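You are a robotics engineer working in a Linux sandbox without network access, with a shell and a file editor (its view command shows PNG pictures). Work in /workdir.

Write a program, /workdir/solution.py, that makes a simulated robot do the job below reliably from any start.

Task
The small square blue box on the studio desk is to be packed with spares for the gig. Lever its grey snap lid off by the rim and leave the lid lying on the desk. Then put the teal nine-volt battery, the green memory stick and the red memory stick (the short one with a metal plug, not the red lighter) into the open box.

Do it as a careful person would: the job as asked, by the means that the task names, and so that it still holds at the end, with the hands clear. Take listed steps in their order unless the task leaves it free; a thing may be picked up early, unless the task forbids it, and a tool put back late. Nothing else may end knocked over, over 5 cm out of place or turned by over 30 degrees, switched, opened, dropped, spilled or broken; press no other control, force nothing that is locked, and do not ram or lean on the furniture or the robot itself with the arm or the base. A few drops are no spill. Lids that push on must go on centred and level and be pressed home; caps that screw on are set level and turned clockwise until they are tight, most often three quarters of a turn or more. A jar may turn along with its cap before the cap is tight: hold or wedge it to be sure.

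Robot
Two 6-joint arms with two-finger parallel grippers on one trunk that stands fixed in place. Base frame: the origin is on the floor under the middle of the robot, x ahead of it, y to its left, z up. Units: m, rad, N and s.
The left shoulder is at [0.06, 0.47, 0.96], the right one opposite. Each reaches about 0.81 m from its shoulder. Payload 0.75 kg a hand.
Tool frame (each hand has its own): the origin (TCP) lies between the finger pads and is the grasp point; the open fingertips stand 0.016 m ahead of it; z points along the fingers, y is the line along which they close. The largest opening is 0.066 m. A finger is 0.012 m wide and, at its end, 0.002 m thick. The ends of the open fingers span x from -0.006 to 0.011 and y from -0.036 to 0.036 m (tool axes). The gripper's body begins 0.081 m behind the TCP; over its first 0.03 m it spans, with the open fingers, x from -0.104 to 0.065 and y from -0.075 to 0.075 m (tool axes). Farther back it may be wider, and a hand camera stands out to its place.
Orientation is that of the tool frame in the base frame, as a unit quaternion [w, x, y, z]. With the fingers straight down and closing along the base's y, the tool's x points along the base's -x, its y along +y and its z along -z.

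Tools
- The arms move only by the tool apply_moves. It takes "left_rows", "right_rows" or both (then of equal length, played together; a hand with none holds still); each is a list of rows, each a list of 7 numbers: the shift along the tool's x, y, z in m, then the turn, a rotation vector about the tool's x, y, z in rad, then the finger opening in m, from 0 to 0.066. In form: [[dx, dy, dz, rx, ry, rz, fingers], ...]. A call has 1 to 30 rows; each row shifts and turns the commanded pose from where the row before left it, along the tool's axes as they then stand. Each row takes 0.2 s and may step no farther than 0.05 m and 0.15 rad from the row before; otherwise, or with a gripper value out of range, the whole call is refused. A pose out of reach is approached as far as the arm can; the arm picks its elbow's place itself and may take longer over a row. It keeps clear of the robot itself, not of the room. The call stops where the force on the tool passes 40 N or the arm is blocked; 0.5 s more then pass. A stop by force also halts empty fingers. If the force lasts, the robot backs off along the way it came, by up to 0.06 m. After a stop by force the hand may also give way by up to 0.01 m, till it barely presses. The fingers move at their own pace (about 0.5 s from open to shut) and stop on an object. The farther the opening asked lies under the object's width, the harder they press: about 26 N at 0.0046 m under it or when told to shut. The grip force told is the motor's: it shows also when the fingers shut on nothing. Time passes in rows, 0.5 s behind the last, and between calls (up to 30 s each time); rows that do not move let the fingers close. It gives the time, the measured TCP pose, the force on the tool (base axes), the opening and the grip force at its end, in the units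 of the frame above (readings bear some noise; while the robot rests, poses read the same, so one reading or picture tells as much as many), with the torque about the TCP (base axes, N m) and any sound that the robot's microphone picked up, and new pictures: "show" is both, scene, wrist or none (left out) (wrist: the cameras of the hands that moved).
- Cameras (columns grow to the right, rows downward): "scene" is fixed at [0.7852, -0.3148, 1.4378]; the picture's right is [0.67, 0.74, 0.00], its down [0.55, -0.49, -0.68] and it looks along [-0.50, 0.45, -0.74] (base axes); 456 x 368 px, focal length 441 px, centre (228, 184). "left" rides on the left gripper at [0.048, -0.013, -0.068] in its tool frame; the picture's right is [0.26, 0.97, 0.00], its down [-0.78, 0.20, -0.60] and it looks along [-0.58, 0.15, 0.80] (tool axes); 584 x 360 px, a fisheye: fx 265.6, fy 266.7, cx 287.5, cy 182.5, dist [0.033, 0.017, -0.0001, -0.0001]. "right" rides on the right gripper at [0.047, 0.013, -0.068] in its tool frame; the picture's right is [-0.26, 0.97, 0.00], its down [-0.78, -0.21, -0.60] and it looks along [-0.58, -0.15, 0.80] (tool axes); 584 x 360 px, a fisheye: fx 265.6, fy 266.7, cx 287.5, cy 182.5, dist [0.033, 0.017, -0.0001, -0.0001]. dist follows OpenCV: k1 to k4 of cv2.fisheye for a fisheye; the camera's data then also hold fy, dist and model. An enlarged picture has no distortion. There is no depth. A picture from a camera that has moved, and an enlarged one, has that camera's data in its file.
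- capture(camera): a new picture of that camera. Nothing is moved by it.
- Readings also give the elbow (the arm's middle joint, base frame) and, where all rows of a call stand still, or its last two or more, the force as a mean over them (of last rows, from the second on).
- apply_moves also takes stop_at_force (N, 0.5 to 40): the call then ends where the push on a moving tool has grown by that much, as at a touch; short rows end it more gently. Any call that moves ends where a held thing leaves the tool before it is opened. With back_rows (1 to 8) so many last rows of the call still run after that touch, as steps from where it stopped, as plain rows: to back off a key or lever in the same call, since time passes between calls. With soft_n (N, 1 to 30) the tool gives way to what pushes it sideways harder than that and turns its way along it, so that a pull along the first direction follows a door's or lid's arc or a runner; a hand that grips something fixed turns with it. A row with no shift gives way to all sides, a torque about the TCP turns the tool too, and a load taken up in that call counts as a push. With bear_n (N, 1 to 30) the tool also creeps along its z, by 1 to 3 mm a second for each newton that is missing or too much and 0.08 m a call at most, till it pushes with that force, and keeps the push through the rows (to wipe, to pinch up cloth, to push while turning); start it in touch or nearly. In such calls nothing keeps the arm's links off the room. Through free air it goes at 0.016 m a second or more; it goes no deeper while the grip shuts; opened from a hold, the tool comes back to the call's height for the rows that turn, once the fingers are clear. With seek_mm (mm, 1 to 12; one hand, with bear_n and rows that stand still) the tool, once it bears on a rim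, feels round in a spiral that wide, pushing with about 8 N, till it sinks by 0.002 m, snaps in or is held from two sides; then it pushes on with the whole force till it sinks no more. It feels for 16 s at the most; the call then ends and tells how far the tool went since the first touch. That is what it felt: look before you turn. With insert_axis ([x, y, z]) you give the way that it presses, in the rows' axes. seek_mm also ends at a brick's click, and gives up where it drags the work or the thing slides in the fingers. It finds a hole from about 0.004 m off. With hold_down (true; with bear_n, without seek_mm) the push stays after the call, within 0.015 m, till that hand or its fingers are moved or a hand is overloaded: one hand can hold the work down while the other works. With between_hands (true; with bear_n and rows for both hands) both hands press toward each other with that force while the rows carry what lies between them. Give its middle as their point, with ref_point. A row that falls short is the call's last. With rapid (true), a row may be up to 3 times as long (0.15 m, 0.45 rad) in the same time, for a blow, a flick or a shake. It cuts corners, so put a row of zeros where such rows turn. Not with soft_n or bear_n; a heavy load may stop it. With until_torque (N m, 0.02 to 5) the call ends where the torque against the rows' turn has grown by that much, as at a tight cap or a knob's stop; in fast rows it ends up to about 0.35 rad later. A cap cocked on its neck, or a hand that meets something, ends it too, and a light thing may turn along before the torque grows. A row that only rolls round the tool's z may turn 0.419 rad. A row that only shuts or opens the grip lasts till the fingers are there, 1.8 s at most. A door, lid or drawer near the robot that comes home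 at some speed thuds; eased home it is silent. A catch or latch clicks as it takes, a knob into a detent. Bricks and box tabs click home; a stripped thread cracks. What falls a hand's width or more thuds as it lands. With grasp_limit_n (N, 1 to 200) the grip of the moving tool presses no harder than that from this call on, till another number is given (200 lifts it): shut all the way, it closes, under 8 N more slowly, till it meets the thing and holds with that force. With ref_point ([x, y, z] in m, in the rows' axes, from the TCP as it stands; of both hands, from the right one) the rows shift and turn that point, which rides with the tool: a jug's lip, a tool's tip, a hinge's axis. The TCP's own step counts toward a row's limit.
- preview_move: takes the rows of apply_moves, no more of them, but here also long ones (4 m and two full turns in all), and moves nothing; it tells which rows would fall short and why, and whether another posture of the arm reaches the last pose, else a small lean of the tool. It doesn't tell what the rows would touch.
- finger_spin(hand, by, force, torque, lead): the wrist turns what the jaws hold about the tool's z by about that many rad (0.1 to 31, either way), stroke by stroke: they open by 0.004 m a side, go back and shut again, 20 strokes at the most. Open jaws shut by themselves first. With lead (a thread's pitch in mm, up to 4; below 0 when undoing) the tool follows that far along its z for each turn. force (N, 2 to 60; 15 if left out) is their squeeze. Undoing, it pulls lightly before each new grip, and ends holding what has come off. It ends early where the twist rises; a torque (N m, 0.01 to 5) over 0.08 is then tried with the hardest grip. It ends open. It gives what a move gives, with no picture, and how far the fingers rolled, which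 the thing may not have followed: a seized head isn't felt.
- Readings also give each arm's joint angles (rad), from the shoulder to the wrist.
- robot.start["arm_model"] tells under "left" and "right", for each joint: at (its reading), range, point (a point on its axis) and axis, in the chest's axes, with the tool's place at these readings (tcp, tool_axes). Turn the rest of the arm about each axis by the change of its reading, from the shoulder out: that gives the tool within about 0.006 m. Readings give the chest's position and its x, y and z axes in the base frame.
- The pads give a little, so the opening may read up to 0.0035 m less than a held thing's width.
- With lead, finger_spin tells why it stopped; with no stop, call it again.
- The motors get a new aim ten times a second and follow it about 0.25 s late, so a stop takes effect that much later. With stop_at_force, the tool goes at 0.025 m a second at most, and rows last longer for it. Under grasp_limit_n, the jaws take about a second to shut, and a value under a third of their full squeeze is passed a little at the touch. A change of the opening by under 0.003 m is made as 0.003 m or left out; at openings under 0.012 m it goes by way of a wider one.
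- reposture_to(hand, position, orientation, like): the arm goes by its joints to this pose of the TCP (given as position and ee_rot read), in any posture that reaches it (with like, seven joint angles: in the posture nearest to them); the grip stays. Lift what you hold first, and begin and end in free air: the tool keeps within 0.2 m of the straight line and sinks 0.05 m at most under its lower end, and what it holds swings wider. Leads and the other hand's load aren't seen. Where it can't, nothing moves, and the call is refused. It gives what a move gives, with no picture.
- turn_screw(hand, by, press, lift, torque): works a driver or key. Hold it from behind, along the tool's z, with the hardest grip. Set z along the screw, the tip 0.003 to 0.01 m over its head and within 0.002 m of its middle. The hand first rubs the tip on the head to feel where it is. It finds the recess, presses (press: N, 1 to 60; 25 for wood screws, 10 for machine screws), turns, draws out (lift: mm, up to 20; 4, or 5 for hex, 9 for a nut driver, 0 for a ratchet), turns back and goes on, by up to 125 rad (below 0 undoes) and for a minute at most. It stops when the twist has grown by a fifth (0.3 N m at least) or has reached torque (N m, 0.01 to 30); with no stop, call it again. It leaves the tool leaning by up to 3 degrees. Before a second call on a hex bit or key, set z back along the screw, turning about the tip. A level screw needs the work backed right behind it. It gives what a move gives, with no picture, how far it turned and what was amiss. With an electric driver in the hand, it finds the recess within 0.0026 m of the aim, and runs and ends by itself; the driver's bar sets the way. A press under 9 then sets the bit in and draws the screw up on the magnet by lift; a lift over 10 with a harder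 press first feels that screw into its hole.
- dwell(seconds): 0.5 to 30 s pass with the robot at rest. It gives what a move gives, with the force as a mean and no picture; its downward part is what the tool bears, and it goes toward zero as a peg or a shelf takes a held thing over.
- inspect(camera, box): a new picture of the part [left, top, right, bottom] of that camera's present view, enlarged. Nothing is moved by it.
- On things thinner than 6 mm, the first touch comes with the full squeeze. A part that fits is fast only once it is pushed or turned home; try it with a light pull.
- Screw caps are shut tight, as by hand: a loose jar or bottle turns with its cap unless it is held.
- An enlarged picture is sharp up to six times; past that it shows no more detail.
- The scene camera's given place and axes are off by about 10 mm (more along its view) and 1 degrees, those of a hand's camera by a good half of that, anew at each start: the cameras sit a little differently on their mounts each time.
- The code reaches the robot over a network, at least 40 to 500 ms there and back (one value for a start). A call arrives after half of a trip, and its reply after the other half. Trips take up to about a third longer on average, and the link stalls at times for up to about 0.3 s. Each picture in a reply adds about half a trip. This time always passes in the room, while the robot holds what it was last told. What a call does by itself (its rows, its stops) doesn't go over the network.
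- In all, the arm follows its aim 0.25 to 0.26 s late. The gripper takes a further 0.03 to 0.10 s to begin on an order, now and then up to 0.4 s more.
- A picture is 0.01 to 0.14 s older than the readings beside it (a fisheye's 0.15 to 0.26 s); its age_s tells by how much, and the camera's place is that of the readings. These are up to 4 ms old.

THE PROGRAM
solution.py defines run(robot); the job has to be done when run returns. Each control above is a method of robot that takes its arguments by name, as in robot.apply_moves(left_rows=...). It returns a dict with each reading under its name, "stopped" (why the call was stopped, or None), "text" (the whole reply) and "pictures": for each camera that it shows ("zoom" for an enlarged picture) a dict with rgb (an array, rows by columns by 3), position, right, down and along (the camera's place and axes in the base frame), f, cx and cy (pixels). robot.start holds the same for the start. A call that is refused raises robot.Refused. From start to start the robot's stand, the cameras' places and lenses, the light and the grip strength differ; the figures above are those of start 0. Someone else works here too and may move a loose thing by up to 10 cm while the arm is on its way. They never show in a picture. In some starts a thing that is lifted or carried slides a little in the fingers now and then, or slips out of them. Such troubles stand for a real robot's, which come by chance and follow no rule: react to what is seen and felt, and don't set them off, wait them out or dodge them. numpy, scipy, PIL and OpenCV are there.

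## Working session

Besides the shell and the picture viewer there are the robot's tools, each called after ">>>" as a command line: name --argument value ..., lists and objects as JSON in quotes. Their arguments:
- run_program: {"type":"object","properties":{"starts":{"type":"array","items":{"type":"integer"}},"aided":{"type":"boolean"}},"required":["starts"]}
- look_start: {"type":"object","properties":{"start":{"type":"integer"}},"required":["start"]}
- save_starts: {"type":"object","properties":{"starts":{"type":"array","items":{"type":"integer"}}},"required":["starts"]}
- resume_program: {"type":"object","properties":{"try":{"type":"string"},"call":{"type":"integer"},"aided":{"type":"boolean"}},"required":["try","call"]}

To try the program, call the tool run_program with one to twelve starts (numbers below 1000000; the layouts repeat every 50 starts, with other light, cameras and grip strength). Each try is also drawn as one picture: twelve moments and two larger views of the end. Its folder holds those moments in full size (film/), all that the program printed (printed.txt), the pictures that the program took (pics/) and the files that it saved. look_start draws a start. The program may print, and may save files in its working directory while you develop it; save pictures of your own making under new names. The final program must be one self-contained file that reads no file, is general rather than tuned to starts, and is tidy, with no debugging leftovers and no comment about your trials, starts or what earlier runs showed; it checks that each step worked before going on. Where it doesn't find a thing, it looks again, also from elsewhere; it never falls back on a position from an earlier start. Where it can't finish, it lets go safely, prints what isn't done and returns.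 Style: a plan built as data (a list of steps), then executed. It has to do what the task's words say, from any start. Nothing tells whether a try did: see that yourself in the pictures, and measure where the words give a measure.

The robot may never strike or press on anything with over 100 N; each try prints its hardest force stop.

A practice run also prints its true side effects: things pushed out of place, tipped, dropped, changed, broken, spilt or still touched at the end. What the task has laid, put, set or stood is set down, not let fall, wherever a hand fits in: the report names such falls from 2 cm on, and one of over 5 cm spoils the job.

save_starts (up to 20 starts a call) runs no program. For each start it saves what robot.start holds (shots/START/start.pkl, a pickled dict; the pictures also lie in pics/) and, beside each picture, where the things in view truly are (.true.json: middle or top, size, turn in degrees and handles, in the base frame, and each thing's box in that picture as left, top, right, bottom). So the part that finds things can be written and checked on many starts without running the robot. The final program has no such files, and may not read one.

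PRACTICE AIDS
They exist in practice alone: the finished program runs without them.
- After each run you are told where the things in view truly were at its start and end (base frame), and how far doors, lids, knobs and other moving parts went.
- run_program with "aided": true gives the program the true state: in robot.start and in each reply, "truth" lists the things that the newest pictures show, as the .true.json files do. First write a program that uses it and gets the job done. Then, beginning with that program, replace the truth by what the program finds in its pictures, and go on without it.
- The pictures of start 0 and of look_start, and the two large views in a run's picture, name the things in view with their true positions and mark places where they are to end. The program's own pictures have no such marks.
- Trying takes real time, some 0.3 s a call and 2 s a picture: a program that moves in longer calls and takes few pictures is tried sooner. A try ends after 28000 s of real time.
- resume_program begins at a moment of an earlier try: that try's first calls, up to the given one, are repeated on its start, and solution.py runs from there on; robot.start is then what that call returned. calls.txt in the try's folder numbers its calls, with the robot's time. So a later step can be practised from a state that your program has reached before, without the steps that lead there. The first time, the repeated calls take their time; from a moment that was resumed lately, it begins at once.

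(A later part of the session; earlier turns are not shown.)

```bash
cd /workdir; ls; cat src/a_vision.py
```

```text
__pycache__
build.sh
dev
pics
runs
shots
solution.py
src
start0
viz
"""Lever the lid off the blue box, lay it on the desk and pack the spares into the box.

Things are found by fitting block models to the pictures. Each hand works from what its own
camera sees, close to the target, since the joint readings alone are not exact enough.
"""
from collections import Counter, namedtuple

import cv2
import numpy as np
from scipy.optimize import least_squares
from scipy.spatial.transform import Rotation

# ---------------------------------------------------------------- geometry

UP = np.array([0.0, 0.0, 1.0])


def unit(v):
    v = np.asarray(v, float)
    return v / (np.linalg.norm(v, axis=-1, keepdims=True) + 1e-12)


def ramp(x, zero, one):
    return np.clip((x - zero) / (one - zero), 0, 1)


def turn(rotvec):
    return Rotation.from_rotvec(rotvec).as_matrix()


def yawed(degrees):
    return turn(np.radians(degrees) * UP)


def pose(rotation=None, position=(0, 0, 0)):
    T = np.eye(4)
    T[:3, :3] = np.eye(3) if rotation is None else rotation
    T[:3, 3] = position
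    return T


def inverse(T):
    return pose(T[:3, :3].T, -T[:3, :3].T @ T[:3, 3])


def carry(T, points):
    return np.asarray(points) @ T[:3, :3].T + T[:3, 3]


def shifted(T, by):
    return pose(T[:3, :3], T[:3, 3] + by)


def nudged(T, x):
    """T shifted by x[:3] and turned about its own origin by the rotation vector x[3:]."""
    return pose(turn(x[3:]) @ T[:3, :3], T[:3, 3] + x[:3])


def twist(A, B):
    """The nudge that takes A to B."""
    return np.r_[B[:3, 3] - A[:3, 3], Rotation.from_matrix(B[:3, :3] @ A[:3, :3].T).as_rotvec()]


def heading(T):
    return np.degrees(np.arctan2(T[1, 0], T[0, 0]))


def lean(T):
    return np.degrees(np.arccos(np.clip(T[2, 2], -1, 1)))


def upright(T):
    return pose(yawed(heading(T)), T[:3, 3])


def apart(A, B):
    return np.linalg.norm(A[:3, 3] - B[:3, 3])


def wrapped(degrees, period=360):
    return (degrees + period / 2) % period - period / 2


def grid(*axes):
    return np.stack(np.meshgrid(*axes, indexing="ij"), -1)


def cuboid(low, high):
    """A convex solid as (normals, offsets) of its bounding planes."""
    return np.vstack([np.eye(3), -np.eye(3)]), np.r_[high, -np.asarray(low, float)]


def moved_solid(T, solid):
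    normals = solid[0] @ T[:3, :3].T
    return normals, solid[1] + normals @ T[:3, 3]


def ray_hits(eye, rays, solid):
    normals, offsets = solid
    rate = rays @ normals.T
    t = (offsets - normals @ eye) / np.where(abs(rate) < 1e-9, 1e-9, rate)
    return np.where(rate < 0, t, 0).max(-1) < np.where(rate >= 0, t, np.inf).min(-1)


# ---------------------------------------------------------------- the things

# How well a pixel suits a colour, from log(R/G), log(G/B) and its brightness.
COLOURS = {
    "teal": lambda a, b, v: ramp(a, 0.3, -0.2) * ramp(abs(b), 0.25, 0.12) * ramp(v, 20, 45),
    "green": lambda a, b, v: ramp(a, 0.25, -0.05) * ramp(b, 0.12, 0.3),
    "red": lambda a, b, v: ramp(a * (1 + 1.5 * ramp(v, 140, 210)), 0.45, 1.35) * ramp(abs(b), 0.45, 0.25) * ramp(v, 15, 30),
    "metal": lambda a, b, v: ramp(abs(a - 0.2), 0.75, 0.4) * ramp(b, 0.25, 0.1),
    "grey": lambda a, b, v: ramp(abs(a - 0.42), 0.5, 0.25) * ramp(abs(b - 0.15), 0.24, 0.1),
    "blue": lambda a, b, v: ramp(b + 0.25 * a, 0.02, -0.14) * ramp(v, 130, 90),
}


class Shape:
    """Coloured blocks (low corner, high corner, colour; in mm) as points on their edges and faces.

    The origin is the middle of the underside. The first block gives the telling colour.
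    """

    def __init__(self, *blocks, rounding=0.0):
        self.rounding = rounding / 1000
        self.colours = [colour for _, _, colour in blocks]
        self.blocks = [(np.array(low) / 1000, np.array(high) / 1000) for low, high, _ in blocks]
        self.size = np.max([b[1] for b in self.blocks], 0) - np.min([b[0] for b in self.blocks], 0)
        self.middle = self.size[2] / 2 * UP
        self.corners = np.vstack([grid(*zip(*block)).reshape(-1, 3) for block in self.blocks])
        spacing, axes, edges, faces = self.size[0] / 15, np.eye(3), [], []
        for k, (low, high) in enumerate(self.blocks):
            mid, half = (low + high) / 2, np.diag(high - low) / 2
            for i, j, m in ((0, 1, 2), (1, 2, 0), (2, 0, 1)):
                along = self._steps(2 * half[i, i] / spacing)
                for s, t in grid((-1, 1), (-1, 1)).reshape(-1, 2):
                    edges += [(k, mid + s * half[j] + t * half[m] + u * half[i], axes[i], s * axes[j], t * axes[m])
                              for u in along]
                across = grid(self._steps(half[j, j] / spacing / 1.3), self._steps(half[m, m] / spacing / 1.3))
                faces += [(k, mid + s * half[i] + 0.9 * (u * half[j] + v * half[m]), s * axes[i])
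                          for s in (-1, 1) for u, v in across.reshape(-1, 2)]
        edges = [e for e in edges if not self._covered(e[0], e[1])]
        faces = [f for f in faces if not self._covered(f[0], f[1])]
        _, self.edge, self.edge_way, self.edge_side_a, self.edge_side_b = map(np.array, zip(*edges))
        self.face_block, self.face, self.face_normal = map(np.array, zip(*faces))

    @staticmethod
    def _steps(count):
        count = int(round(count))
        return (2 * np.arange(count) + 1) / max(count, 1) - 1

    def _covered(self, own, point):
        return any(k != own and (point > low - 1e-5).all() and (point < high + 1e-5).all()
                   for k, (low, high) in enumerate(self.blocks))

    def solids(self, T, margin=0.0):
        return [moved_solid(T, cuboid(low - margin, high + margin)) for low, high in self.blocks]

    def edges_facing(self, eye):
        """Which edge points show from these eyes: outlines, and creases between faces in plain view."""
        view = unit(eye[..., None, :] - self.edge)
        a, b = (view * self.edge_side_a).sum(-1), (view * self.edge_side_b).sum(-1)
        return (a * b < 0) | (np.minimum(a, b) > 0.25)

    def rounded_edges(self, eye):
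        """Where the edge points appear from this eye, as the edges are not sharp."""
        diagonal = self.edge_side_a + self.edge_side_b
        tangent = unit(np.cross(self.edge_way, eye - self.edge))
        outward = (tangent * diagonal).sum(1, keepdims=True)
        return self.edge + self.rounding * (np.where(abs(outward) > 1, tangent * np.sign(outward), unit(diagonal))
                                            - diagonal)


def stick(colour):
    return Shape(((-26, -9, 0), (14, 9, 8), colour), ((14, -6, 1.7), (26, 6, 6.3), "metal"), rounding=1.5)


SHUT_BOX = Shape(((-35, -35, 0), (35, 35, 42), "blue"), ((-36, -36, 42), (36, 36, 64), "grey"))
OPEN_BOX = Shape(((-35, -35, 0), (35, 35, 42), "blue"), ((-33, -33, 42), (33, 33, 42.1), "blue"))
LID = Shape(((-36, -36, 0), (36, 36, 22), "grey"))
BATTERY = Shape(((-22.5, -13, 0), (22.5, 13, 17), "teal"))
BATTERY_ON_EDGE = Shape(((-22.5, -8.5, 0), (22.5, 8.5, 26), "teal"))
GREEN_STICK, RED_STICK = stick("green"), stick("red")

# ---------------------------------------------------------------- the gripper

TIP_Z, TIP_BACK, TIP_FRONT = 0.016, -0.0025, 0.0078
TIP = np.array([(TIP_BACK + TIP_FRONT) / 2, 0, TIP_Z])
FLARE_FRONT, FLARE_BACK, FLARE_OUT, FLARE_IN = 0.198, 0.347, 0.436, 0.09


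def finger_solids(opening, margin=0.0015):
    solids = []
    for s in (-1, 1):
        normals = np.array([[0, -s, -FLARE_IN], [0, s, FLARE_OUT], [1, 0, FLARE_FRONT],
                            [-1, 0, FLARE_BACK], [0, 0, 1]])
        offsets = np.array([-opening / 2, opening / 2 + 0.0005, TIP_FRONT, -TIP_BACK, 0])
        near, far = sorted([s * (opening / 2 + 0.002), s * (opening / 2 + 0.036)])
        solids += [(normals, offsets + normals[:, 2] * TIP_Z + margin),
                   cuboid([-0.03, near, -0.09], [0.022, far, -0.034])]
    return solids


def finger_outline(opening, eye):
    """Points and directions along those edges of the fingertips that the hand's camera sees."""
    lines = []
    for s in (-1, 1):
        front, back = (np.array([x, opening / 2 - 0.0001, TIP_Z]) for x in (TIP_FRONT, TIP_BACK))
        outer, inner = np.array([FLARE_FRONT, FLARE_OUT, -1]), np.array([-FLARE_BACK, FLARE_IN, -1])
        ridge = front + [0, 0.0003, 0]
        own = [(ridge + 0.002 * outer, ridge + 0.025 * outer, 14)]
        if s * eye[1] < opening / 2 - 0.008:
            own += [(0.85 * front + 0.15 * back, 0.15 * front + 0.85 * back, 8),
                    (back + 0.002 * inner, back + 0.035 * inner, 14)]
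        lines += [(p * [1, s, 1], q * [1, s, 1], n) for p, q, n in own]
    return (np.vstack([np.linspace(p, q, n) for p, q, n in lines]),
            np.vstack([np.tile(unit(q - p), (n, 1)) for p, q, n in lines]))


# ---------------------------------------------------------------- pictures

class View:
    """A picture, its lens, the camera's pose and a mask of what is not hidden in it."""

    def __init__(self, picture):
        rgb = np.asarray(picture["rgb"], np.float32)
        self.size = np.array(rgb.shape[1::-1])
        self.focal = np.array([picture["f"], picture.get("fy", picture["f"])], float)
        self.centre = np.array([picture["cx"], picture["cy"]], float)
        self.fisheye = np.array(picture["dist"], float) if picture.get("model") == "fisheye" else None
        u, _, v = np.linalg.svd(np.array([picture["right"], picture["down"], picture["along"]], float).T)
        self.pose = pose(u @ v, picture["position"])
        self.tone = cv2.GaussianBlur(np.sqrt(rgb + 4), (0, 0), 0.7)
        smooth = cv2.GaussianBlur(rgb, (0, 0), 1.0)
        r, g, b = np.log(smooth + 8).transpose(2, 0, 1)
        self.hue = (r - g, g - b, smooth.mean(2))
        self.colour = {name: suits(*self.hue).astype(np.float32) for name, suits in COLOURS.items()}
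        self.clear = np.zeros(rgb.shape[:2], np.float32)
        self.clear[3:-3, 3:-3] = 1
        if self.fisheye is not None:
            self.clear *= np.linalg.norm((self._pixels(1) - self.centre) / self.focal, axis=-1) < 1.13

    def _pixels(self, stride):
        return grid(*(np.arange((stride - 1) / 2, n, stride) for n in self.size)).transpose(1, 0, 2)

    def _bent(self, angle):
        return 1 + sum(k * angle ** (2 * i + 2) for i, k in enumerate(self.fisheye) if abs(k) > 1e-3)

    def hide(self, solids):
        """Masks out solids, given in the base frame."""
        rays = self.rays(self._pixels(2)) @ self.pose[:3, :3].T
        hidden = np.any([ray_hits(self.pose[:3, 3], rays, solid) for solid in solids], 0)
        self.clear *= 1 - cv2.resize(hidden.astype(np.uint8), tuple(self.size), interpolation=cv2.INTER_NEAREST)

    def project(self, points):
        """Pixels of points given in the camera's frame."""
        if self.fisheye is None:
            return self.centre + self.focal * points[..., :2] / np.maximum(points[..., 2:], 1e-4)
        radius = np.hypot(points[..., :1], points[..., 1:2]) + 1e-12
        angle = np.arctan2(radius, points[..., 2:])
        return self.centre + self.focal * points[..., :2] * (angle * self._bent(angle) / radius)

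    def pixels_of(self, points):
        """Pixels of points given in the base frame."""
        return self.project(carry(inverse(self.pose), points))

    def rays(self, pixels):
        q = (pixels - self.centre) / self.focal
        if self.fisheye is None:
            return unit(np.concatenate([q, np.ones_like(q[..., :1])], -1))
        angle = radius = np.linalg.norm(q, axis=-1, keepdims=True) + 1e-12
        for _ in range(6):
            angle = radius / self._bent(angle)
        return np.concatenate([q / radius * np.sin(angle), np.cos(angle)], -1)

    @staticmethod
    def sample(image, pixels):
        flat = np.asarray(pixels, np.float32).reshape(-1, 2)
        padded = np.concatenate([flat, np.zeros((-len(flat) % 1024, 2), np.float32)]).reshape(-1, 1024, 2)
        values = cv2.remap(image, padded, None, cv2.INTER_LINEAR, borderMode=cv2.BORDER_REPLICATE)
        return values.reshape((-1,) + image.shape[2:])[:len(flat)].reshape(pixels.shape[:-1] + image.shape[2:])

    def edge_pixels(self, points, ways):
        """Pixels of edge points (camera's frame), and the edges' normals in the picture."""
        pixels = self.project(points)
        along = unit(self.project(points + 1e-4 * ways) - pixels)
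        return pixels, along[..., ::-1] * [-1, 1]

    def step_across(self, pixels, normals, gap):
        a, b = self.sample(self.tone, pixels + gap * normals), self.sample(self.tone, pixels - gap * normals)
        return np.linalg.norm(a - b, axis=-1)

    def nearest_edges(self, pixels, normals, reach):
        """Where the likeliest edge lies along each normal, and how strong it is."""
        s = np.arange(-reach - 1.5, reach + 1.51, 0.5)
        line = pixels[:, None] + s[None, :, None] * normals[:, None]
        along = normals[:, None, ::-1] * [1, -1]
        profile = sum(self.sample(self.tone, line + side * along) for side in (-1.5, 0, 1.5)) / 3
        slope, s = np.linalg.norm(profile[:, 4:] - profile[:, :-4], axis=2), s[2:-2]
        peak = (slope[:, 1:-1] >= slope[:, :-2]) & (slope[:, 1:-1] >= slope[:, 2:])
        best = (peak * np.sqrt(slope[:, 1:-1]) * np.exp(-0.5 * (s[1:-1] / reach) ** 2)).argmax(1) + 1
        before, at, after = (slope[np.arange(len(best)), best + k] for k in (-1, 0, 1))
        offset = s[best] + np.clip(0.25 * (before - after) / (before - 2 * at + after - 1e-9), -0.25, 0.25)
        return pixels + offset[:, None] * normals, at * peak.any(1)


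def fit_mount(shots, nominal):
    """The camera's pose on the hand, from (view, opening) pairs that show the fingertips."""
    span = np.arange(-0.017, 0.0171, 0.001)
    offsets, rotation, score = grid(span, span, span[::2]).reshape(-1, 3), nominal[:3, :3], 0
    for view, opening in shots:
        points, ways = (a[::2] for a in finger_outline(opening, nominal[:3, 3]))
        pixels, normals = view.edge_pixels((points - nominal[:3, 3] - offsets[:, None]) @ rotation, ways @ rotation)
        score = score + np.sqrt(np.minimum(view.step_across(pixels, normals, 2.0), 5)).mean(1)
    x = np.r_[offsets[np.argmax(score)], 0, 0, 0]
    for reach in (5, 3, 2, 1.5):
        mount, matches, total = nudged(nominal, x), [], 0
        for view, opening in shots:
            points, ways = finger_outline(opening, mount[:3, 3])
            pixels, normals = view.edge_pixels(carry(inverse(mount), points), ways @ mount[:3, :3])
            found, strength = view.nearest_edges(pixels, normals, reach)
            matches.append((view, *(a[strength > 0.5] for a in (points, found, normals))))
            total += len(points)

        def misses(x):
            back = inverse(nudged(nominal, x))
            return np.concatenate([((view.project(carry(back, p)) - q) * n).sum(1) for view, p, q, n in matches]
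                                  + [40 * x[3:]])

        result = least_squares(misses, x, loss="cauchy", f_scale=reach / 4, x_scale=[1e-3] * 3 + [1e-2] * 3)
        x = result.x
    return nudged(nominal, x), (abs(result.fun[:-3]) < 0.7).sum() / total


# ---------------------------------------------------------------- finding things in a picture

Sighting = namedtuple("Sighting", "shape pose edges colour shown")
Spread = namedtuple("Spread", "side height tilt yaw")
CELL = 0.007
WORK_AREA = grid(np.arange(0.2, 0.75, CELL), np.arange(-0.45, 0.45, CELL), [0.0])[:, :, 0]
IN_REACH = np.hypot(WORK_AREA[..., 0] - 0.06, abs(WORK_AREA[..., 1]) - 0.47) < 0.72


class Poses:
    """Many poses of one shape (rotations, and places of its middle), weighed against one view at once."""

    def __init__(self, view, shape, rotations, middles):
        self.view, self.shape = view, shape
        self.rotations, self.middles = view.pose[:3, :3].T @ rotations, carry(inverse(view.pose), middles)
        self.eyes = shape.middle - (self.middles[:, None] @ self.rotations)[:, 0]

    def _turned(self, vectors):
        return vectors @ self.rotations.transpose(0, 2, 1)

    def _placed(self, points):
        return self._turned(points - self.shape.middle) + self.middles[:, None]

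    def colour(self):
        """How well the faces' colours suit, and the share of the shape that is in sight."""
        view, shape = self.view, self.shape
        pixels = view.project(self._placed(shape.face))
        facing = np.maximum((unit(self.eyes[:, None] - shape.face) * shape.face_normal).sum(-1), 0)
        seen, colour = facing * view.sample(view.clear, pixels), 1.0
        for k, name in enumerate(shape.colours):
            own = shape.face_block == k
            suits = (seen[:, own] * view.sample(view.colour[name], pixels[:, own])).sum(1)
            colour = colour * ((suits + 0.1) / (seen[:, own].sum(1) + 0.2)) ** (0.3 if k else 1)
        return colour, seen.sum(1) / (facing.sum(1) + 1e-9)

    def edges(self, gap):
        """How much the picture changes across the shape's edges."""
        view, shape, some = self.view, self.shape, slice(None, None, 2)
        pixels, normals = view.edge_pixels(self._placed(shape.edge[some]), self._turned(shape.edge_way[some]))
        seen = shape.edges_facing(self.eyes)[:, some] * view.sample(view.clear, pixels)
        steps = np.sqrt(np.minimum(view.step_across(pixels, normals, gap) / 4, 1))
        return (seen * steps).sum(1) / (seen.sum(1) + 3)


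def anneal(view, shape, guess, spread, rng):
    """A rough pose near the guess, by drawing ever closer around the best poses so far."""
    middle = carry(guess, shape.middle)
    sight = middle - view.pose[:3, 3]
    sigma = np.array([spread.side, spread.side, spread.height, spread.tilt, spread.tilt, spread.yaw])
    ways = np.array([[1, 0, 0], [0, 1, 0], unit(sight) / max(abs(unit(sight)[2]), 0.4)])
    best = np.zeros((1, 6))
    for scale, count in ((1, 500), (0.5, 250), (0.3, 200), (0.15, 150), (0.08, 120)):
        x = np.vstack([best, best[rng.integers(len(best), size=count)] + scale * rng.normal(size=(count, 6))])
        d = x * sigma
        rotations = turn(d[:, 3:] * [1, 1, 0]) @ turn(d[:, 3:] * UP) @ guess[:3, :3]
        middles = middle + d[:, :3] @ ways
        gap = max(1.3, 0.6 * scale * spread.side * view.focal[0] / np.linalg.norm(sight))
        poses = Poses(view, shape, rotations, middles)
        colour, shown = poses.colour()
        merit = (poses.edges(gap) + 0.6 * colour) * shown ** 0.15 - 0.015 * (x[:, 2:5] ** 2).sum(1)
        order = np.argsort(-merit)[:max(3, int(20 * scale))]
        best, top = x[order], order[0]
    return pose(rotations[top], middles[top] - rotations[top] @ shape.middle), merit[top]


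def refine(view, shape, rough, level, spread):
    """Fits the shape's edges to the picture's; its tilt is held loosely to that of `level`."""
    centred, back = rough @ pose(None, shape.middle), inverse(view.pose)
    at = lambda x: nudged(centred, x) @ pose(None, -shape.middle)
    x, matched = np.zeros(6), np.zeros(1)
    for reach in (4, 2.5, 1.5):
        seen_as = back @ at(x)
        eye = inverse(seen_as)[:3, 3]
        points = shape.rounded_edges(eye)
        pixels, normals = view.edge_pixels(carry(seen_as, points), shape.edge_way @ seen_as[:3, :3].T)
        usable = shape.edges_facing(eye) & (view.sample(view.clear, pixels) > 0.99)
        if usable.sum() < 12:
            return Sighting(shape, rough, 0.0, 0.0, 0.0)
        points, normals = points[usable], normals[usable]
        found, strength = view.nearest_edges(pixels[usable], normals, reach)
        weight = ramp(strength, 0.25, 1.0)

        def misses(x):
            T = at(x)
            off = ((view.project(carry(back @ T, points)) - found) * normals).sum(1)
            return np.r_[off * weight, 15 * x[:3], 1.2 * (T[:3, 2] - level[:3, 2]) / spread.tilt]

        result = least_squares(misses, x, loss="soft_l1", f_scale=reach / 6, x_scale=[1e-3] * 3 + [1e-2] * 3)
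        x, matched = result.x, weight * (abs(result.fun[:-6]) < 0.9 * weight)
    T = at(x)
    colour, shown = Poses(view, shape, T[None, :3, :3], carry(T, shape.middle)[None]).colour()
    return Sighting(shape, T, matched.mean(), colour[0], shown[0])


def worth(sighting):
    return sighting.edges * sighting.colour * sighting.shown ** 0.15 if sighting else 0.0


def plausible(sighting):
    """Good enough for a thing that is expected there."""
    return sighting is not None and sighting.edges > 0.55 and sighting.colour > 0.2 and sighting.shown > 0.3


def convincing(sighting):
    return plausible(sighting) and worth(sighting) > 0.42


def likely_places(view, shape, floor, count=10):
    """Poses on the level `floor` where a patch of the shape's colour and size stands out."""
    places, cells = WORK_AREA + floor * UP, shape.size[0] / CELL
    colour, shown = Poses(view, shape, np.eye(3)[None], places.reshape(-1, 3) + shape.middle).colour()
    suits = (colour * ramp(shown, 0.1, 0.5)).reshape(places.shape[:2])
    tone = (15 * view.sample(view.tone, view.pixels_of(places + 2 * shape.middle))).astype(np.uint8)
    oddness = np.linalg.norm(tone - cv2.medianBlur(tone, 2 * int(0.6 * cells) + 1).astype(float), axis=2)
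    oddness = cv2.GaussianBlur(ramp(oddness, 4, 25), (0, 0), cells / 6)
    response = IN_REACH * suits * oddness * (1 + 2 * np.maximum(suits - cv2.GaussianBlur(suits, (0, 0), cells / 2), 0))
    window = np.ones((2 * int(cells / 3) + 1,) * 2, np.uint8)
    peaks = np.argwhere((response == cv2.dilate(response, window)) & (response > 0.02))
    peaks = peaks[np.argsort(-response[tuple(peaks.T)])][:count]
    return [pose(None, places[i, j]) for i, j in peaks]


def best_sighting(view, shape, guesses, spread):
    rng = np.random.default_rng(0)
    rough = sorted(((*anneal(view, shape, guess, spread, rng), guess) for guess in guesses), key=lambda r: -r[1])
    return max((refine(view, shape, T, guess, spread) for T, _, guess in rough[:3]), key=worth, default=None)
```

```bash
cd /workdir; cat src/b_robot.py | head -420
```

```text
# ---------------------------------------------------------------- bare places on the desk

DESK_CELL = 0.003
DESK_PATCH = grid(*[np.arange(-0.24, 0.2401, DESK_CELL)] * 2, [0.0])[:, :, 0]


def bare_desk(sights):
    """A map around the box, from (view, box pose) pairs: 1 where the desk is bare, 0.5 where unseen."""
    radius = np.linalg.norm(DESK_PATCH, axis=-1)
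    ring = (radius > 0.055) & (radius < 0.085)
    bare = np.full(radius.shape, -1.0)
    for view, box in sights:
        view.hide(box.shape.solids(box.pose, 0.004))
        pixels = view.pixels_of(box.pose[:3, 3] + DESK_PATCH)
        seen = view.sample(view.clear, pixels) > 0.99
        if (seen & ring).sum() < 100:
            continue
        a, b, light = (view.sample(channel, pixels) for channel in view.hue)
        like_desk = seen
        for channel, tolerance in ((a, 0.35), (b, 0.15), (np.log(light + 8), 0.85)):
            like_desk = like_desk & (abs(channel - np.median(channel[seen & ring])) < tolerance)
        slope = np.linalg.norm(np.gradient(view.sample(view.tone, pixels), axis=(0, 1)), axis=(0, 3))
        smooth = like_desk & (slope < 0.6)
        _, regions = cv2.connectedComponents(smooth.astype(np.uint8), connectivity=4)
        joined = smooth & np.isin(regions, regions[ring])
        bare = np.where(seen, np.maximum(bare, joined), bare)
    return np.where(radius < 0.05, 0, np.where(bare < 0, 0.5, bare))


def bare_spots(bare, radius, wanted):
    """Offsets from the box, ordered by how bare the desk is around them and how near they are to `wanted`."""
    cells = int(radius / DESK_CELL)
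    disc = cv2.getStructuringElement(cv2.MORPH_ELLIPSE, (2 * cells + 1,) * 2).astype(float)
    share = cv2.filter2D(bare, -1, disc / disc.sum(), borderType=cv2.BORDER_CONSTANT)
    cost = (1 - share + 3 * np.linalg.norm(DESK_PATCH - wanted, axis=-1))[::2, ::2].ravel()
    good = share[::2, ::2].ravel() > 0.6
    return DESK_PATCH[::2, ::2].reshape(-1, 3)[good][np.argsort(cost[good])]


# ---------------------------------------------------------------- the arms

FULL_OPENING = 0.066
SPARE_REACH = 0.042  # nearer to full stretch, the joints' friction reads as a large force
SPARE_LEAD = np.array([3, 6, 0, 6, 12, 12, 12]) / 1000


def aimed(azimuth, pitch, roll=0):
    """Fingers toward the azimuth and `pitch` degrees below the horizon. At roll 0 the jaws close level."""
    return yawed(azimuth) @ turn([0, np.radians(pitch - 90), 0]) @ np.diag([-1.0, 1, -1]) @ yawed(roll)


def tips_at(rotation, place):
    return pose(rotation, place - rotation @ TIP)


def backed_off(tool, distance):
    return shifted(tool, -distance * tool[:3, 2])


class Arm:
    """What is known of one arm. Poses are in the base frame as this arm's own camera sees it."""

    def __init__(self, name, start):
        model = start["arm_model"][name]
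        self.name, self.side = name, 1 if name == "left" else -1
        self.chain = np.vstack([model["point"], model["tcp"]]) + start["chest position"]
        self.axes, self.chain_angles = np.array(model["axis"]), np.array(model["at"])
        self.shoulder, elbow, wrist, tcp = self.chain[[1, 3, 5, 7]]
        self.span = np.linalg.norm(elbow - self.shoulder) + np.linalg.norm(wrist - elbow)
        self.hand_length = np.linalg.norm(tcp - wrist)
        self.read(start)
        self.command, self.opening = self.reading, float(np.clip(self.width, 0, FULL_OPENING))
        self.mount = inverse(self.reading) @ View(start["pictures"][name]).pose
        self.level = np.eye(3)
        self.load = None

    def read(self, reply):
        w, x, y, z = reply[self.name + "_ee_rot"]
        self.reading = pose(Rotation.from_quat([x, y, z, w]).as_matrix(), reply[self.name + "_position"])
        self.angles = np.array(reply[self.name + "_joint angles"])
        self.width, self.squeeze = reply[self.name + "_gripper_width"], reply[self.name + "_finger_force"]

    @property
    def tool(self):
        return pose(self.level @ self.reading[:3, :3], self.reading[:3, 3])

    def jacobian(self, angles):
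        chain, axes = self.chain.copy(), self.axes.copy()
        for j, angle in enumerate(angles - self.chain_angles):
            rotation = turn(axes[j] * angle)
            chain[j:], axes[j:] = chain[j] + (chain[j:] - chain[j]) @ rotation.T, axes[j:] @ rotation.T
        return np.hstack([np.cross(axes, chain[-1] - chain[:-1]), axes]).T

    def command_for(self, goal):
        """The command that brings the tool to the goal, though each joint trails it by its friction and sag."""
        goal, angles = pose(self.level.T @ goal[:3, :3], goal[:3, 3]), self.angles
        lead = np.linalg.pinv(self.jacobian(angles), 0.01) @ twist(self.reading, self.command)
        for _ in range(10):
            jacobian = self.jacobian(angles)
            way = np.linalg.pinv(jacobian, 0.01) @ twist(self.reading, goal)
            angles = angles + way / 10
        reach = np.linalg.norm(backed_off(goal, self.hand_length)[:2, 3] - self.shoulder[:2])
        onward = np.array([2.5, 21 - 25 * reach, 0, 7, 0, 0, 0]) / 1000
        back = np.array([-2.0, 19 - 100 * reach, 0, -7, 0, 0, 0]) / 1000
        lead = np.clip(lead, back - SPARE_LEAD, onward + SPARE_LEAD)
        lead = np.where((way > 0.001) & (onward > 0), np.maximum(lead, onward), lead)
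        lead = np.where((way < -0.001) & (back < 0), np.minimum(lead, back), lead)
        return nudged(goal, jacobian @ lead)

    def bearing(self, place):
        return np.degrees(np.arctan2(*(place - self.shoulder)[1::-1]))

    def reaches(self, tool, spare=SPARE_REACH):
        return np.linalg.norm(backed_off(tool, self.hand_length)[:3, 3] - self.shoulder) < self.span - spare

    def steepest(self, place, azimuth):
        """The steepest pitch at which the fingertips reach the place and a little above it, or 0."""
        if abs(wrapped(azimuth - self.bearing(place))) > 100:
            return 0
        pitches = np.arange(42, 91, 2)
        fingers = np.exp(1j * np.radians(azimuth)) * np.cos(np.radians(pitches))
        fingers = np.c_[fingers.real, fingers.imag, -np.sin(np.radians(pitches))]
        wrists = place + 0.05 * UP - (self.hand_length + TIP_Z) * fingers
        return int(pitches[np.linalg.norm(wrists - self.shoulder, axis=1) < self.span - SPARE_REACH].max(initial=0))

    def view(self, picture):
        view = View(picture)
        view.pose = self.tool @ self.mount
        view.hide([moved_solid(self.tool, solid) for solid in finger_solids(max(self.width, 0))])
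        return view

    def level_by(self, upright_thing):
        """Corrects the hand's tilt from a thing that stands upright, and gives that thing's corrected pose."""
        tilt = turn(np.cross(upright_thing[:3, 2], UP))
        in_tool = inverse(self.tool) @ upright_thing
        self.level = tilt @ self.level
        return self.tool @ in_tool

    def holds(self, width):
        return self.squeeze > 3 and abs(self.width - width) < 0.006


# ---------------------------------------------------------------- planning grips and placings

Thing = namedtuple("Thing", "name shapes")
Grip = namedtuple("Grip", "angle pitch")
Load = namedtuple("Load", "shape in_tool width pitch taken_at")

INNER_HALF, RIM, BOX_FLOOR = 0.033, 0.042, 0.004
LEAST_PACKING_PITCH = 64


def crosswise(grip):
    """Whether the jaws close on the item's ends rather than on its long sides."""
    return abs(wrapped(grip.angle, 180)) > 45


def best_grip(arm, item):
    """The grip that best combines steep fingers with jaws square to the item's long sides, or None."""
    options = [Grip(side + skew, arm.steepest(item.pose[:3, 3], heading(item.pose) + side + skew))
               for side in (0, 90, 180, 270) for skew in (0, -6, 6, -12, 12)]
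    merit = lambda grip: min(grip.pitch, 56) + 0.1 * grip.pitch - 0.6 * abs(wrapped(grip.angle, 90)) - 10 * crosswise(grip)
    return max((grip for grip in options if grip.pitch), key=merit, default=None)


def packing_grip(arm, item, box):
    """A grip with which the arm can both take the item and lower it level into the box, or None."""
    at_box = arm.steepest(box.pose[:3, 3], arm.bearing(box.pose[:3, 3])) - 2
    options = [Grip(side, min(arm.steepest(item.pose[:3, 3], heading(item.pose) + side), at_box)) for side in (0, 180)]
    return max((grip for grip in options if grip.pitch >= LEAST_PACKING_PITCH), key=lambda grip: grip.pitch, default=None)


def grip_pose(item, grip):
    """The tool's pose for the grip, with the lowest corner of the fingertips just over the item's underside."""
    rotation = aimed(heading(item.pose) + grip.angle, grip.pitch)
    height = max(item.shape.size[2] - 0.012, 0.002) + abs(rotation[2, 0]) * (TIP_FRONT - TIP[0])
    return tips_at(rotation, item.pose[:3, 3] + height * UP)


def relay(arm, other, item, box, bare):
    """How one arm moves the item to a bare spot from which the other can pack it: (merit, grip, place, azimuth, pitch)."""
    grip, options = best_grip(arm, item), []
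    offsets = bare_spots(bare, 0.04, [-0.075, 0.05 * arm.side, 0]) if grip else np.zeros((0, 3))
    for rank, offset in enumerate(offsets[abs(offsets @ box.pose[:3, :3]).max(1) > 0.076][:150]):
        place = box.pose[:3, 3] + offset
        for azimuth in range(-150, 151, 10):
            pitch = min(arm.steepest(place, azimuth), grip.pitch + 8)
            there = item._replace(pose=pose(yawed(azimuth - 90 * round(grip.angle / 90)), place))
            onward = pitch >= 50 and packing_grip(other, there, box)
            if onward:
                merit = min(pitch, 64) + 0.5 * min(onward.pitch, 80) - 0.3 * rank
                options.append((merit, grip._replace(pitch=min(grip.pitch, pitch)), place, azimuth, pitch))
    return max(options, key=lambda option: option[0], default=None)


def resting(load, rotation, place):
    """The tool's pose that has the load's middle over the place, and its lowest corner at that height."""
    held = pose(rotation) @ load.in_tool
    return pose(rotation, place - np.r_[carry(held, load.shape.middle)[:2], carry(held, load.shape.corners)[:, 2].min()])


def near_walls(box, eye):
    """Those walls of the open box that stand between the eye and its inside."""
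    sides = [box @ pose(yawed(yaw)) for yaw in range(0, 360, 90)]
    wall = cuboid([INNER_HALF - 0.001, -0.06, -0.01], [0.06, 0.06, RIM])
    return [moved_solid(side, wall) for side in sides if carry(inverse(side), eye)[0] > INNER_HALF]


def packing_pose(arm, load, box, bed):
    """The tool's pose in the box's frame that sets the load on the bed with the most room to the walls."""
    depth = np.arange(0, 0.05, 0.002)[:, None]
    fingers = np.vstack([[x, side * (load.width / 2 + 0.003), TIP_Z] + depth * [flare, side * FLARE_OUT, -1]
                         for side in (-1, 1) for x, flare in ((TIP_FRONT, FLARE_FRONT), (TIP_BACK, -FLARE_BACK))])
    options = []
    for azimuth in range(-180, 180, 10):
        swing = abs(wrapped(heading(box) + azimuth - arm.bearing(box[:3, 3])))
        for gap in np.arange(0.002, 0.015, 0.003):
            tool = resting(load, aimed(azimuth, load.pitch), (bed + gap) * UP)
            body, tips = carry(tool @ load.in_tool, load.shape.corners), carry(tool, fingers)
            points = np.vstack([body + 0.003, body - 0.003, tips[tips[:, 2] < RIM + 0.002]])[:, :2]
            room = INNER_HALF - np.ptp(points, axis=0).max() / 2
            tool = shifted(tool, -np.r_[points.max(0) + points.min(0), 0] / 2)
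            if swing < 95 and arm.reaches(shifted(box @ tool, 0.05 * UP), SPARE_REACH - 0.004):
                options.append((min(room, 0.006) - 0.25 * gap - 1e-5 * swing, tool))
    if not options:
        raise Setback("the box is out of reach")
    return max(options, key=lambda option: option[0])[1]


# ---------------------------------------------------------------- the job

class Setback(Exception):
    """A step did not work out; it may be tried again."""


BOX = Thing("box", (SHUT_BOX, OPEN_BOX))
BOX_LID = Thing("lid", (LID,))
NINE_VOLT = Thing("battery", (BATTERY, BATTERY_ON_EDGE))
GREEN = Thing("green memory stick", (GREEN_STICK,))
RED = Thing("red memory stick", (RED_STICK,))

USUAL_DESK_HEIGHT = 0.75
NEAR, IN_HAND = Spread(0.007, 0.007, 0.04, 0.08), Spread(0.003, 0.003, 0.12, 0.04)
IN_BOX = Spread(0.008, 0.006, 0.15, 0.3)

# Where each hand's lower fingertip goes on the way to the lid: (out from the box's middle, over the desk).
LEVER_STATIONS = [((0.085, 0.110), (0.075, 0.120)), ((0.065, 0.065), (0.060, 0.082)),
                  ((0.048, 0.043), (0.045, 0.060)), ((0.0385, 0.0365), (0.0395, 0.0475))]
WEDGE_OPENING, LEVER_PITCH = 0.045, 32
PUSH_OPENING, PUSH_PITCH = 0.018, 40
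LID_BITE, PINCHED_RIM = 0.014, 0.018


def squared(box):
    """The box's pose, turned by quarter turns to lie as nearly along the base's axes as it can."""
    return pose(yawed(wrapped(heading(box.pose), 90)), box.pose[:3, 3])


class Job:
    def __init__(self, robot):
        self.robot = robot
        self.left, self.right = self.arms = Arm("left", robot.start), Arm("right", robot.start)
        self.known = {}
        self.desk = USUAL_DESK_HEIGHT
        self.bed = BOX_FLOOR
        self.swing = 0
        self.searches = Counter()
        self.to_pack, self.handled = [NINE_VOLT, GREEN, RED], set()

    # ---- moving

    def drive(self, commands, openings=None, step=0.04, rest=0, pictures=False):
        """Moves the hands in straight lines to the commanded poses; gives the robot's last reply."""
        for arm, opening in (openings or {}).items():
            arm.opening = opening
        for _ in range(8):
            turns = {arm: Rotation.from_matrix(arm.command[:3, :3].T @ goal[:3, :3]).as_rotvec()
                     for arm, goal in commands.items()}
            count = int(max(max(apart(arm.command, goal) / step, np.linalg.norm(turns[arm]) / 0.12)
                            for arm, goal in commands.items())) + 1
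            now, rows = min(count, 30 - rest), {}
            for arm, goal in commands.items():
                shift, own = (goal[:3, 3] - arm.command[:3, 3]) / count, []
                for _ in range(now):
                    own.append([*(shift @ arm.command[:3, :3]), *(turns[arm] / count), arm.opening])
                    arm.command = pose(arm.command[:3, :3] @ turn(turns[arm] / count), arm.command[:3, 3] + shift)
                rows[arm.name + "_rows"] = np.array(own + [[0] * 6 + [arm.opening]] * rest).tolist()
            reply = self.robot.apply_moves(**rows, show="wrist" if pictures and now == count else "none")
            for arm in self.arms:
                arm.read(reply)
            stop = reply["stopped"] or next((key for key in reply if "out of reach" in key), None)
            if stop:
                for arm in self.arms if reply["stopped"] else commands:
                    arm.command = arm.reading
                if "left the tool" not in stop or any(arm.load for arm in commands):
                    raise Setback(stop)
            elif now == count:
                return reply
        raise Setback("the way is too long")

    def go(self, goals, openings=None, step=0.04, within=None, pictures=False):
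        """Brings the tools to the goals, correcting from the readings till they are `within` that distance."""
        sinking = [arm for arm, goal in goals.items() if (arm.tool - goal)[2, 3] > max(0.02, 0.6 * apart(arm.tool, goal))]
        for _ in range(3 if within else 1):
            reply = self.drive({arm: arm.command_for(goal) for arm, goal in goals.items()}, openings, step,
                               rest=1, pictures=pictures and not within)
            if not within or all(apart(arm.tool, goal) < within for arm, goal in goals.items()):
                break
        if pictures and not within:
            # A free descent shows how far the command truly is from where it was reckoned to be.
            for arm in sinking:
                arm.command = shifted(arm.command, (arm.tool - goals[arm])[:3, 3])
        return self.look(*goals, reply=reply) if pictures else None

    def set_jaws(self, arm, opening):
        self.drive({arm: arm.command}, {arm: opening}, rest=2)

    def rise(self, arm, height=0.11, step=0.025):
        """Lifts the tool straight up till it is at least that high over the desk."""
        for _ in range(3):
            missing = self.desk + height - arm.tool[2, 3]
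            if missing < 0.007:
                break
            goal = shifted(arm.tool, missing * UP)
            while not arm.reaches(goal, 0.02):
                goal = shifted(goal, 0.003 * unit(arm.shoulder - goal[:3, 3]))
            self.go({arm: goal}, step=step)

    def park(self, *arms):
        for arm in arms or self.arms:
            home = pose(aimed(0, 90), [0.3, 0.3 * arm.side, self.desk + 0.24])
            if apart(arm.tool, home) > 0.05:
                self.rise(arm, 0.13)
                arm.level = np.eye(3)
                self.go({arm: home})

    def take_turn(self, arm):
        """Gets the other arm out of the way, and this one high enough to travel."""
        self.park(self.left if arm is self.right else self.right)
        self.rise(arm, 0.12)

    # ---- looking

    def look(self, *arms, reply=None):
        pictures = (reply or {}).get("pictures") or {}
        return {arm: arm.view(pictures.get(arm.name) or self.robot.capture(camera=arm.name)["pictures"][arm.name])
                for arm in arms}

    def scene(self):
        return View(self.robot.capture(camera="scene")["pictures"]["scene"])

    def spot(self, view, thing, expected=None):
        """The thing in this view, near where it is expected or else anywhere on the desk; or None."""
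        near = expected and best_sighting(view, expected.shape, [expected.pose] * 3, NEAR)
        options = [near] if plausible(near) else []
        if not options or worth(near) < 0.55:
            floor = self.desk + (0 if thing is BOX else 0.02)
            for shape in thing.shapes:
                spread = Spread(shape.size[1] / 5, 0.025, 0.04, 0.5 if shape.size[0] == shape.size[1] else 2.0)
                seen = best_sighting(view, shape, likely_places(view, shape, floor), spread)
                if convincing(seen) and abs(seen.pose[2, 3] - floor) < 0.045 and lean(seen.pose) < 20:
                    options.append(seen)
        return max(options, key=worth, default=None)

    def note(self, arm, view, thing, expected=None):
        """Looks for the thing in a hand's view and remembers it where it is seen."""
        seen = self.spot(view, thing, expected or self.known.get(thing))
        if seen is None:
            return None
        if thing is BOX:
            place = arm.level_by(seen.pose)
            view.pose, self.desk = arm.tool @ arm.mount, place[2, 3]
        else:
            place = pose(seen.pose[:3, :3], carry(seen.pose, seen.shape.middle) - seen.shape.middle)
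        self.known[thing] = seen._replace(pose=upright(place))
        return self.known[thing]

    def follow(self, arm, view, thing, before, tolerance):
        """The thing as the hand sees it now, provided that it is still about where it was before."""
        seen = self.note(arm, view, thing, before)
        if seen is None:
            self.known.pop(thing, None)
            raise Setback(f"the {thing.name} is not where it was")
        if apart(seen.pose, before.pose) > tolerance or seen.shape is not before.shape:
            raise Setback(f"the {thing.name} has moved")
        return seen

    def lookout(self, arm, x, y):
        place = np.array([x, y, self.desk + 0.19])
        return tips_at(aimed(0, min(max(arm.steepest(place, 0), 50), 80)), place)

    def find(self, thing, around=None):
        """Where the thing is, as last seen or by looking from one place after another."""
        if thing not in self.known:
            hint = self.spot(self.scene(), thing) or around or self.known.get(BOX)
            x, y = hint.pose[:2, 3] if hint else (0.45, 0.0)
            places = [(x - 0.06, y), (x - 0.1, -y)] + [(x, y) for x in (0.38, 0.3, 0.46) for y in (-0.13, 0.13)]
            self.searches[thing] += 1
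            for x, y in np.roll(places, -(self.searches[thing] // 3), axis=0):
                arm = self.left if y > 0 else self.right
                lookout = self.lookout(arm, x, y)
                if arm.reaches(lookout):
                    self.take_turn(arm)
                    view = self.go({arm: lookout}, {arm: 0.05}, pictures=True)[arm]
                    if self.note(arm, view, thing):
                        for other in set(self.to_pack) - set(self.known):
                            self.note(arm, view, other)
                        break
            else:
                raise Setback(f"the {thing.name} is nowhere in sight")
        return self.known[thing]

    def survey(self, arm):
        """Looks at the box from above and from the scene camera; gives the box and the map of bare desk."""
        x, y = self.find(BOX).pose[:2, 3]
        self.take_turn(arm)
        view = self.go({arm: self.lookout(arm, x - 0.08, y + 0.03 * arm.side)}, {arm: 0.06}, pictures=True)[arm]
        box = self.note(arm, view, BOX)
```

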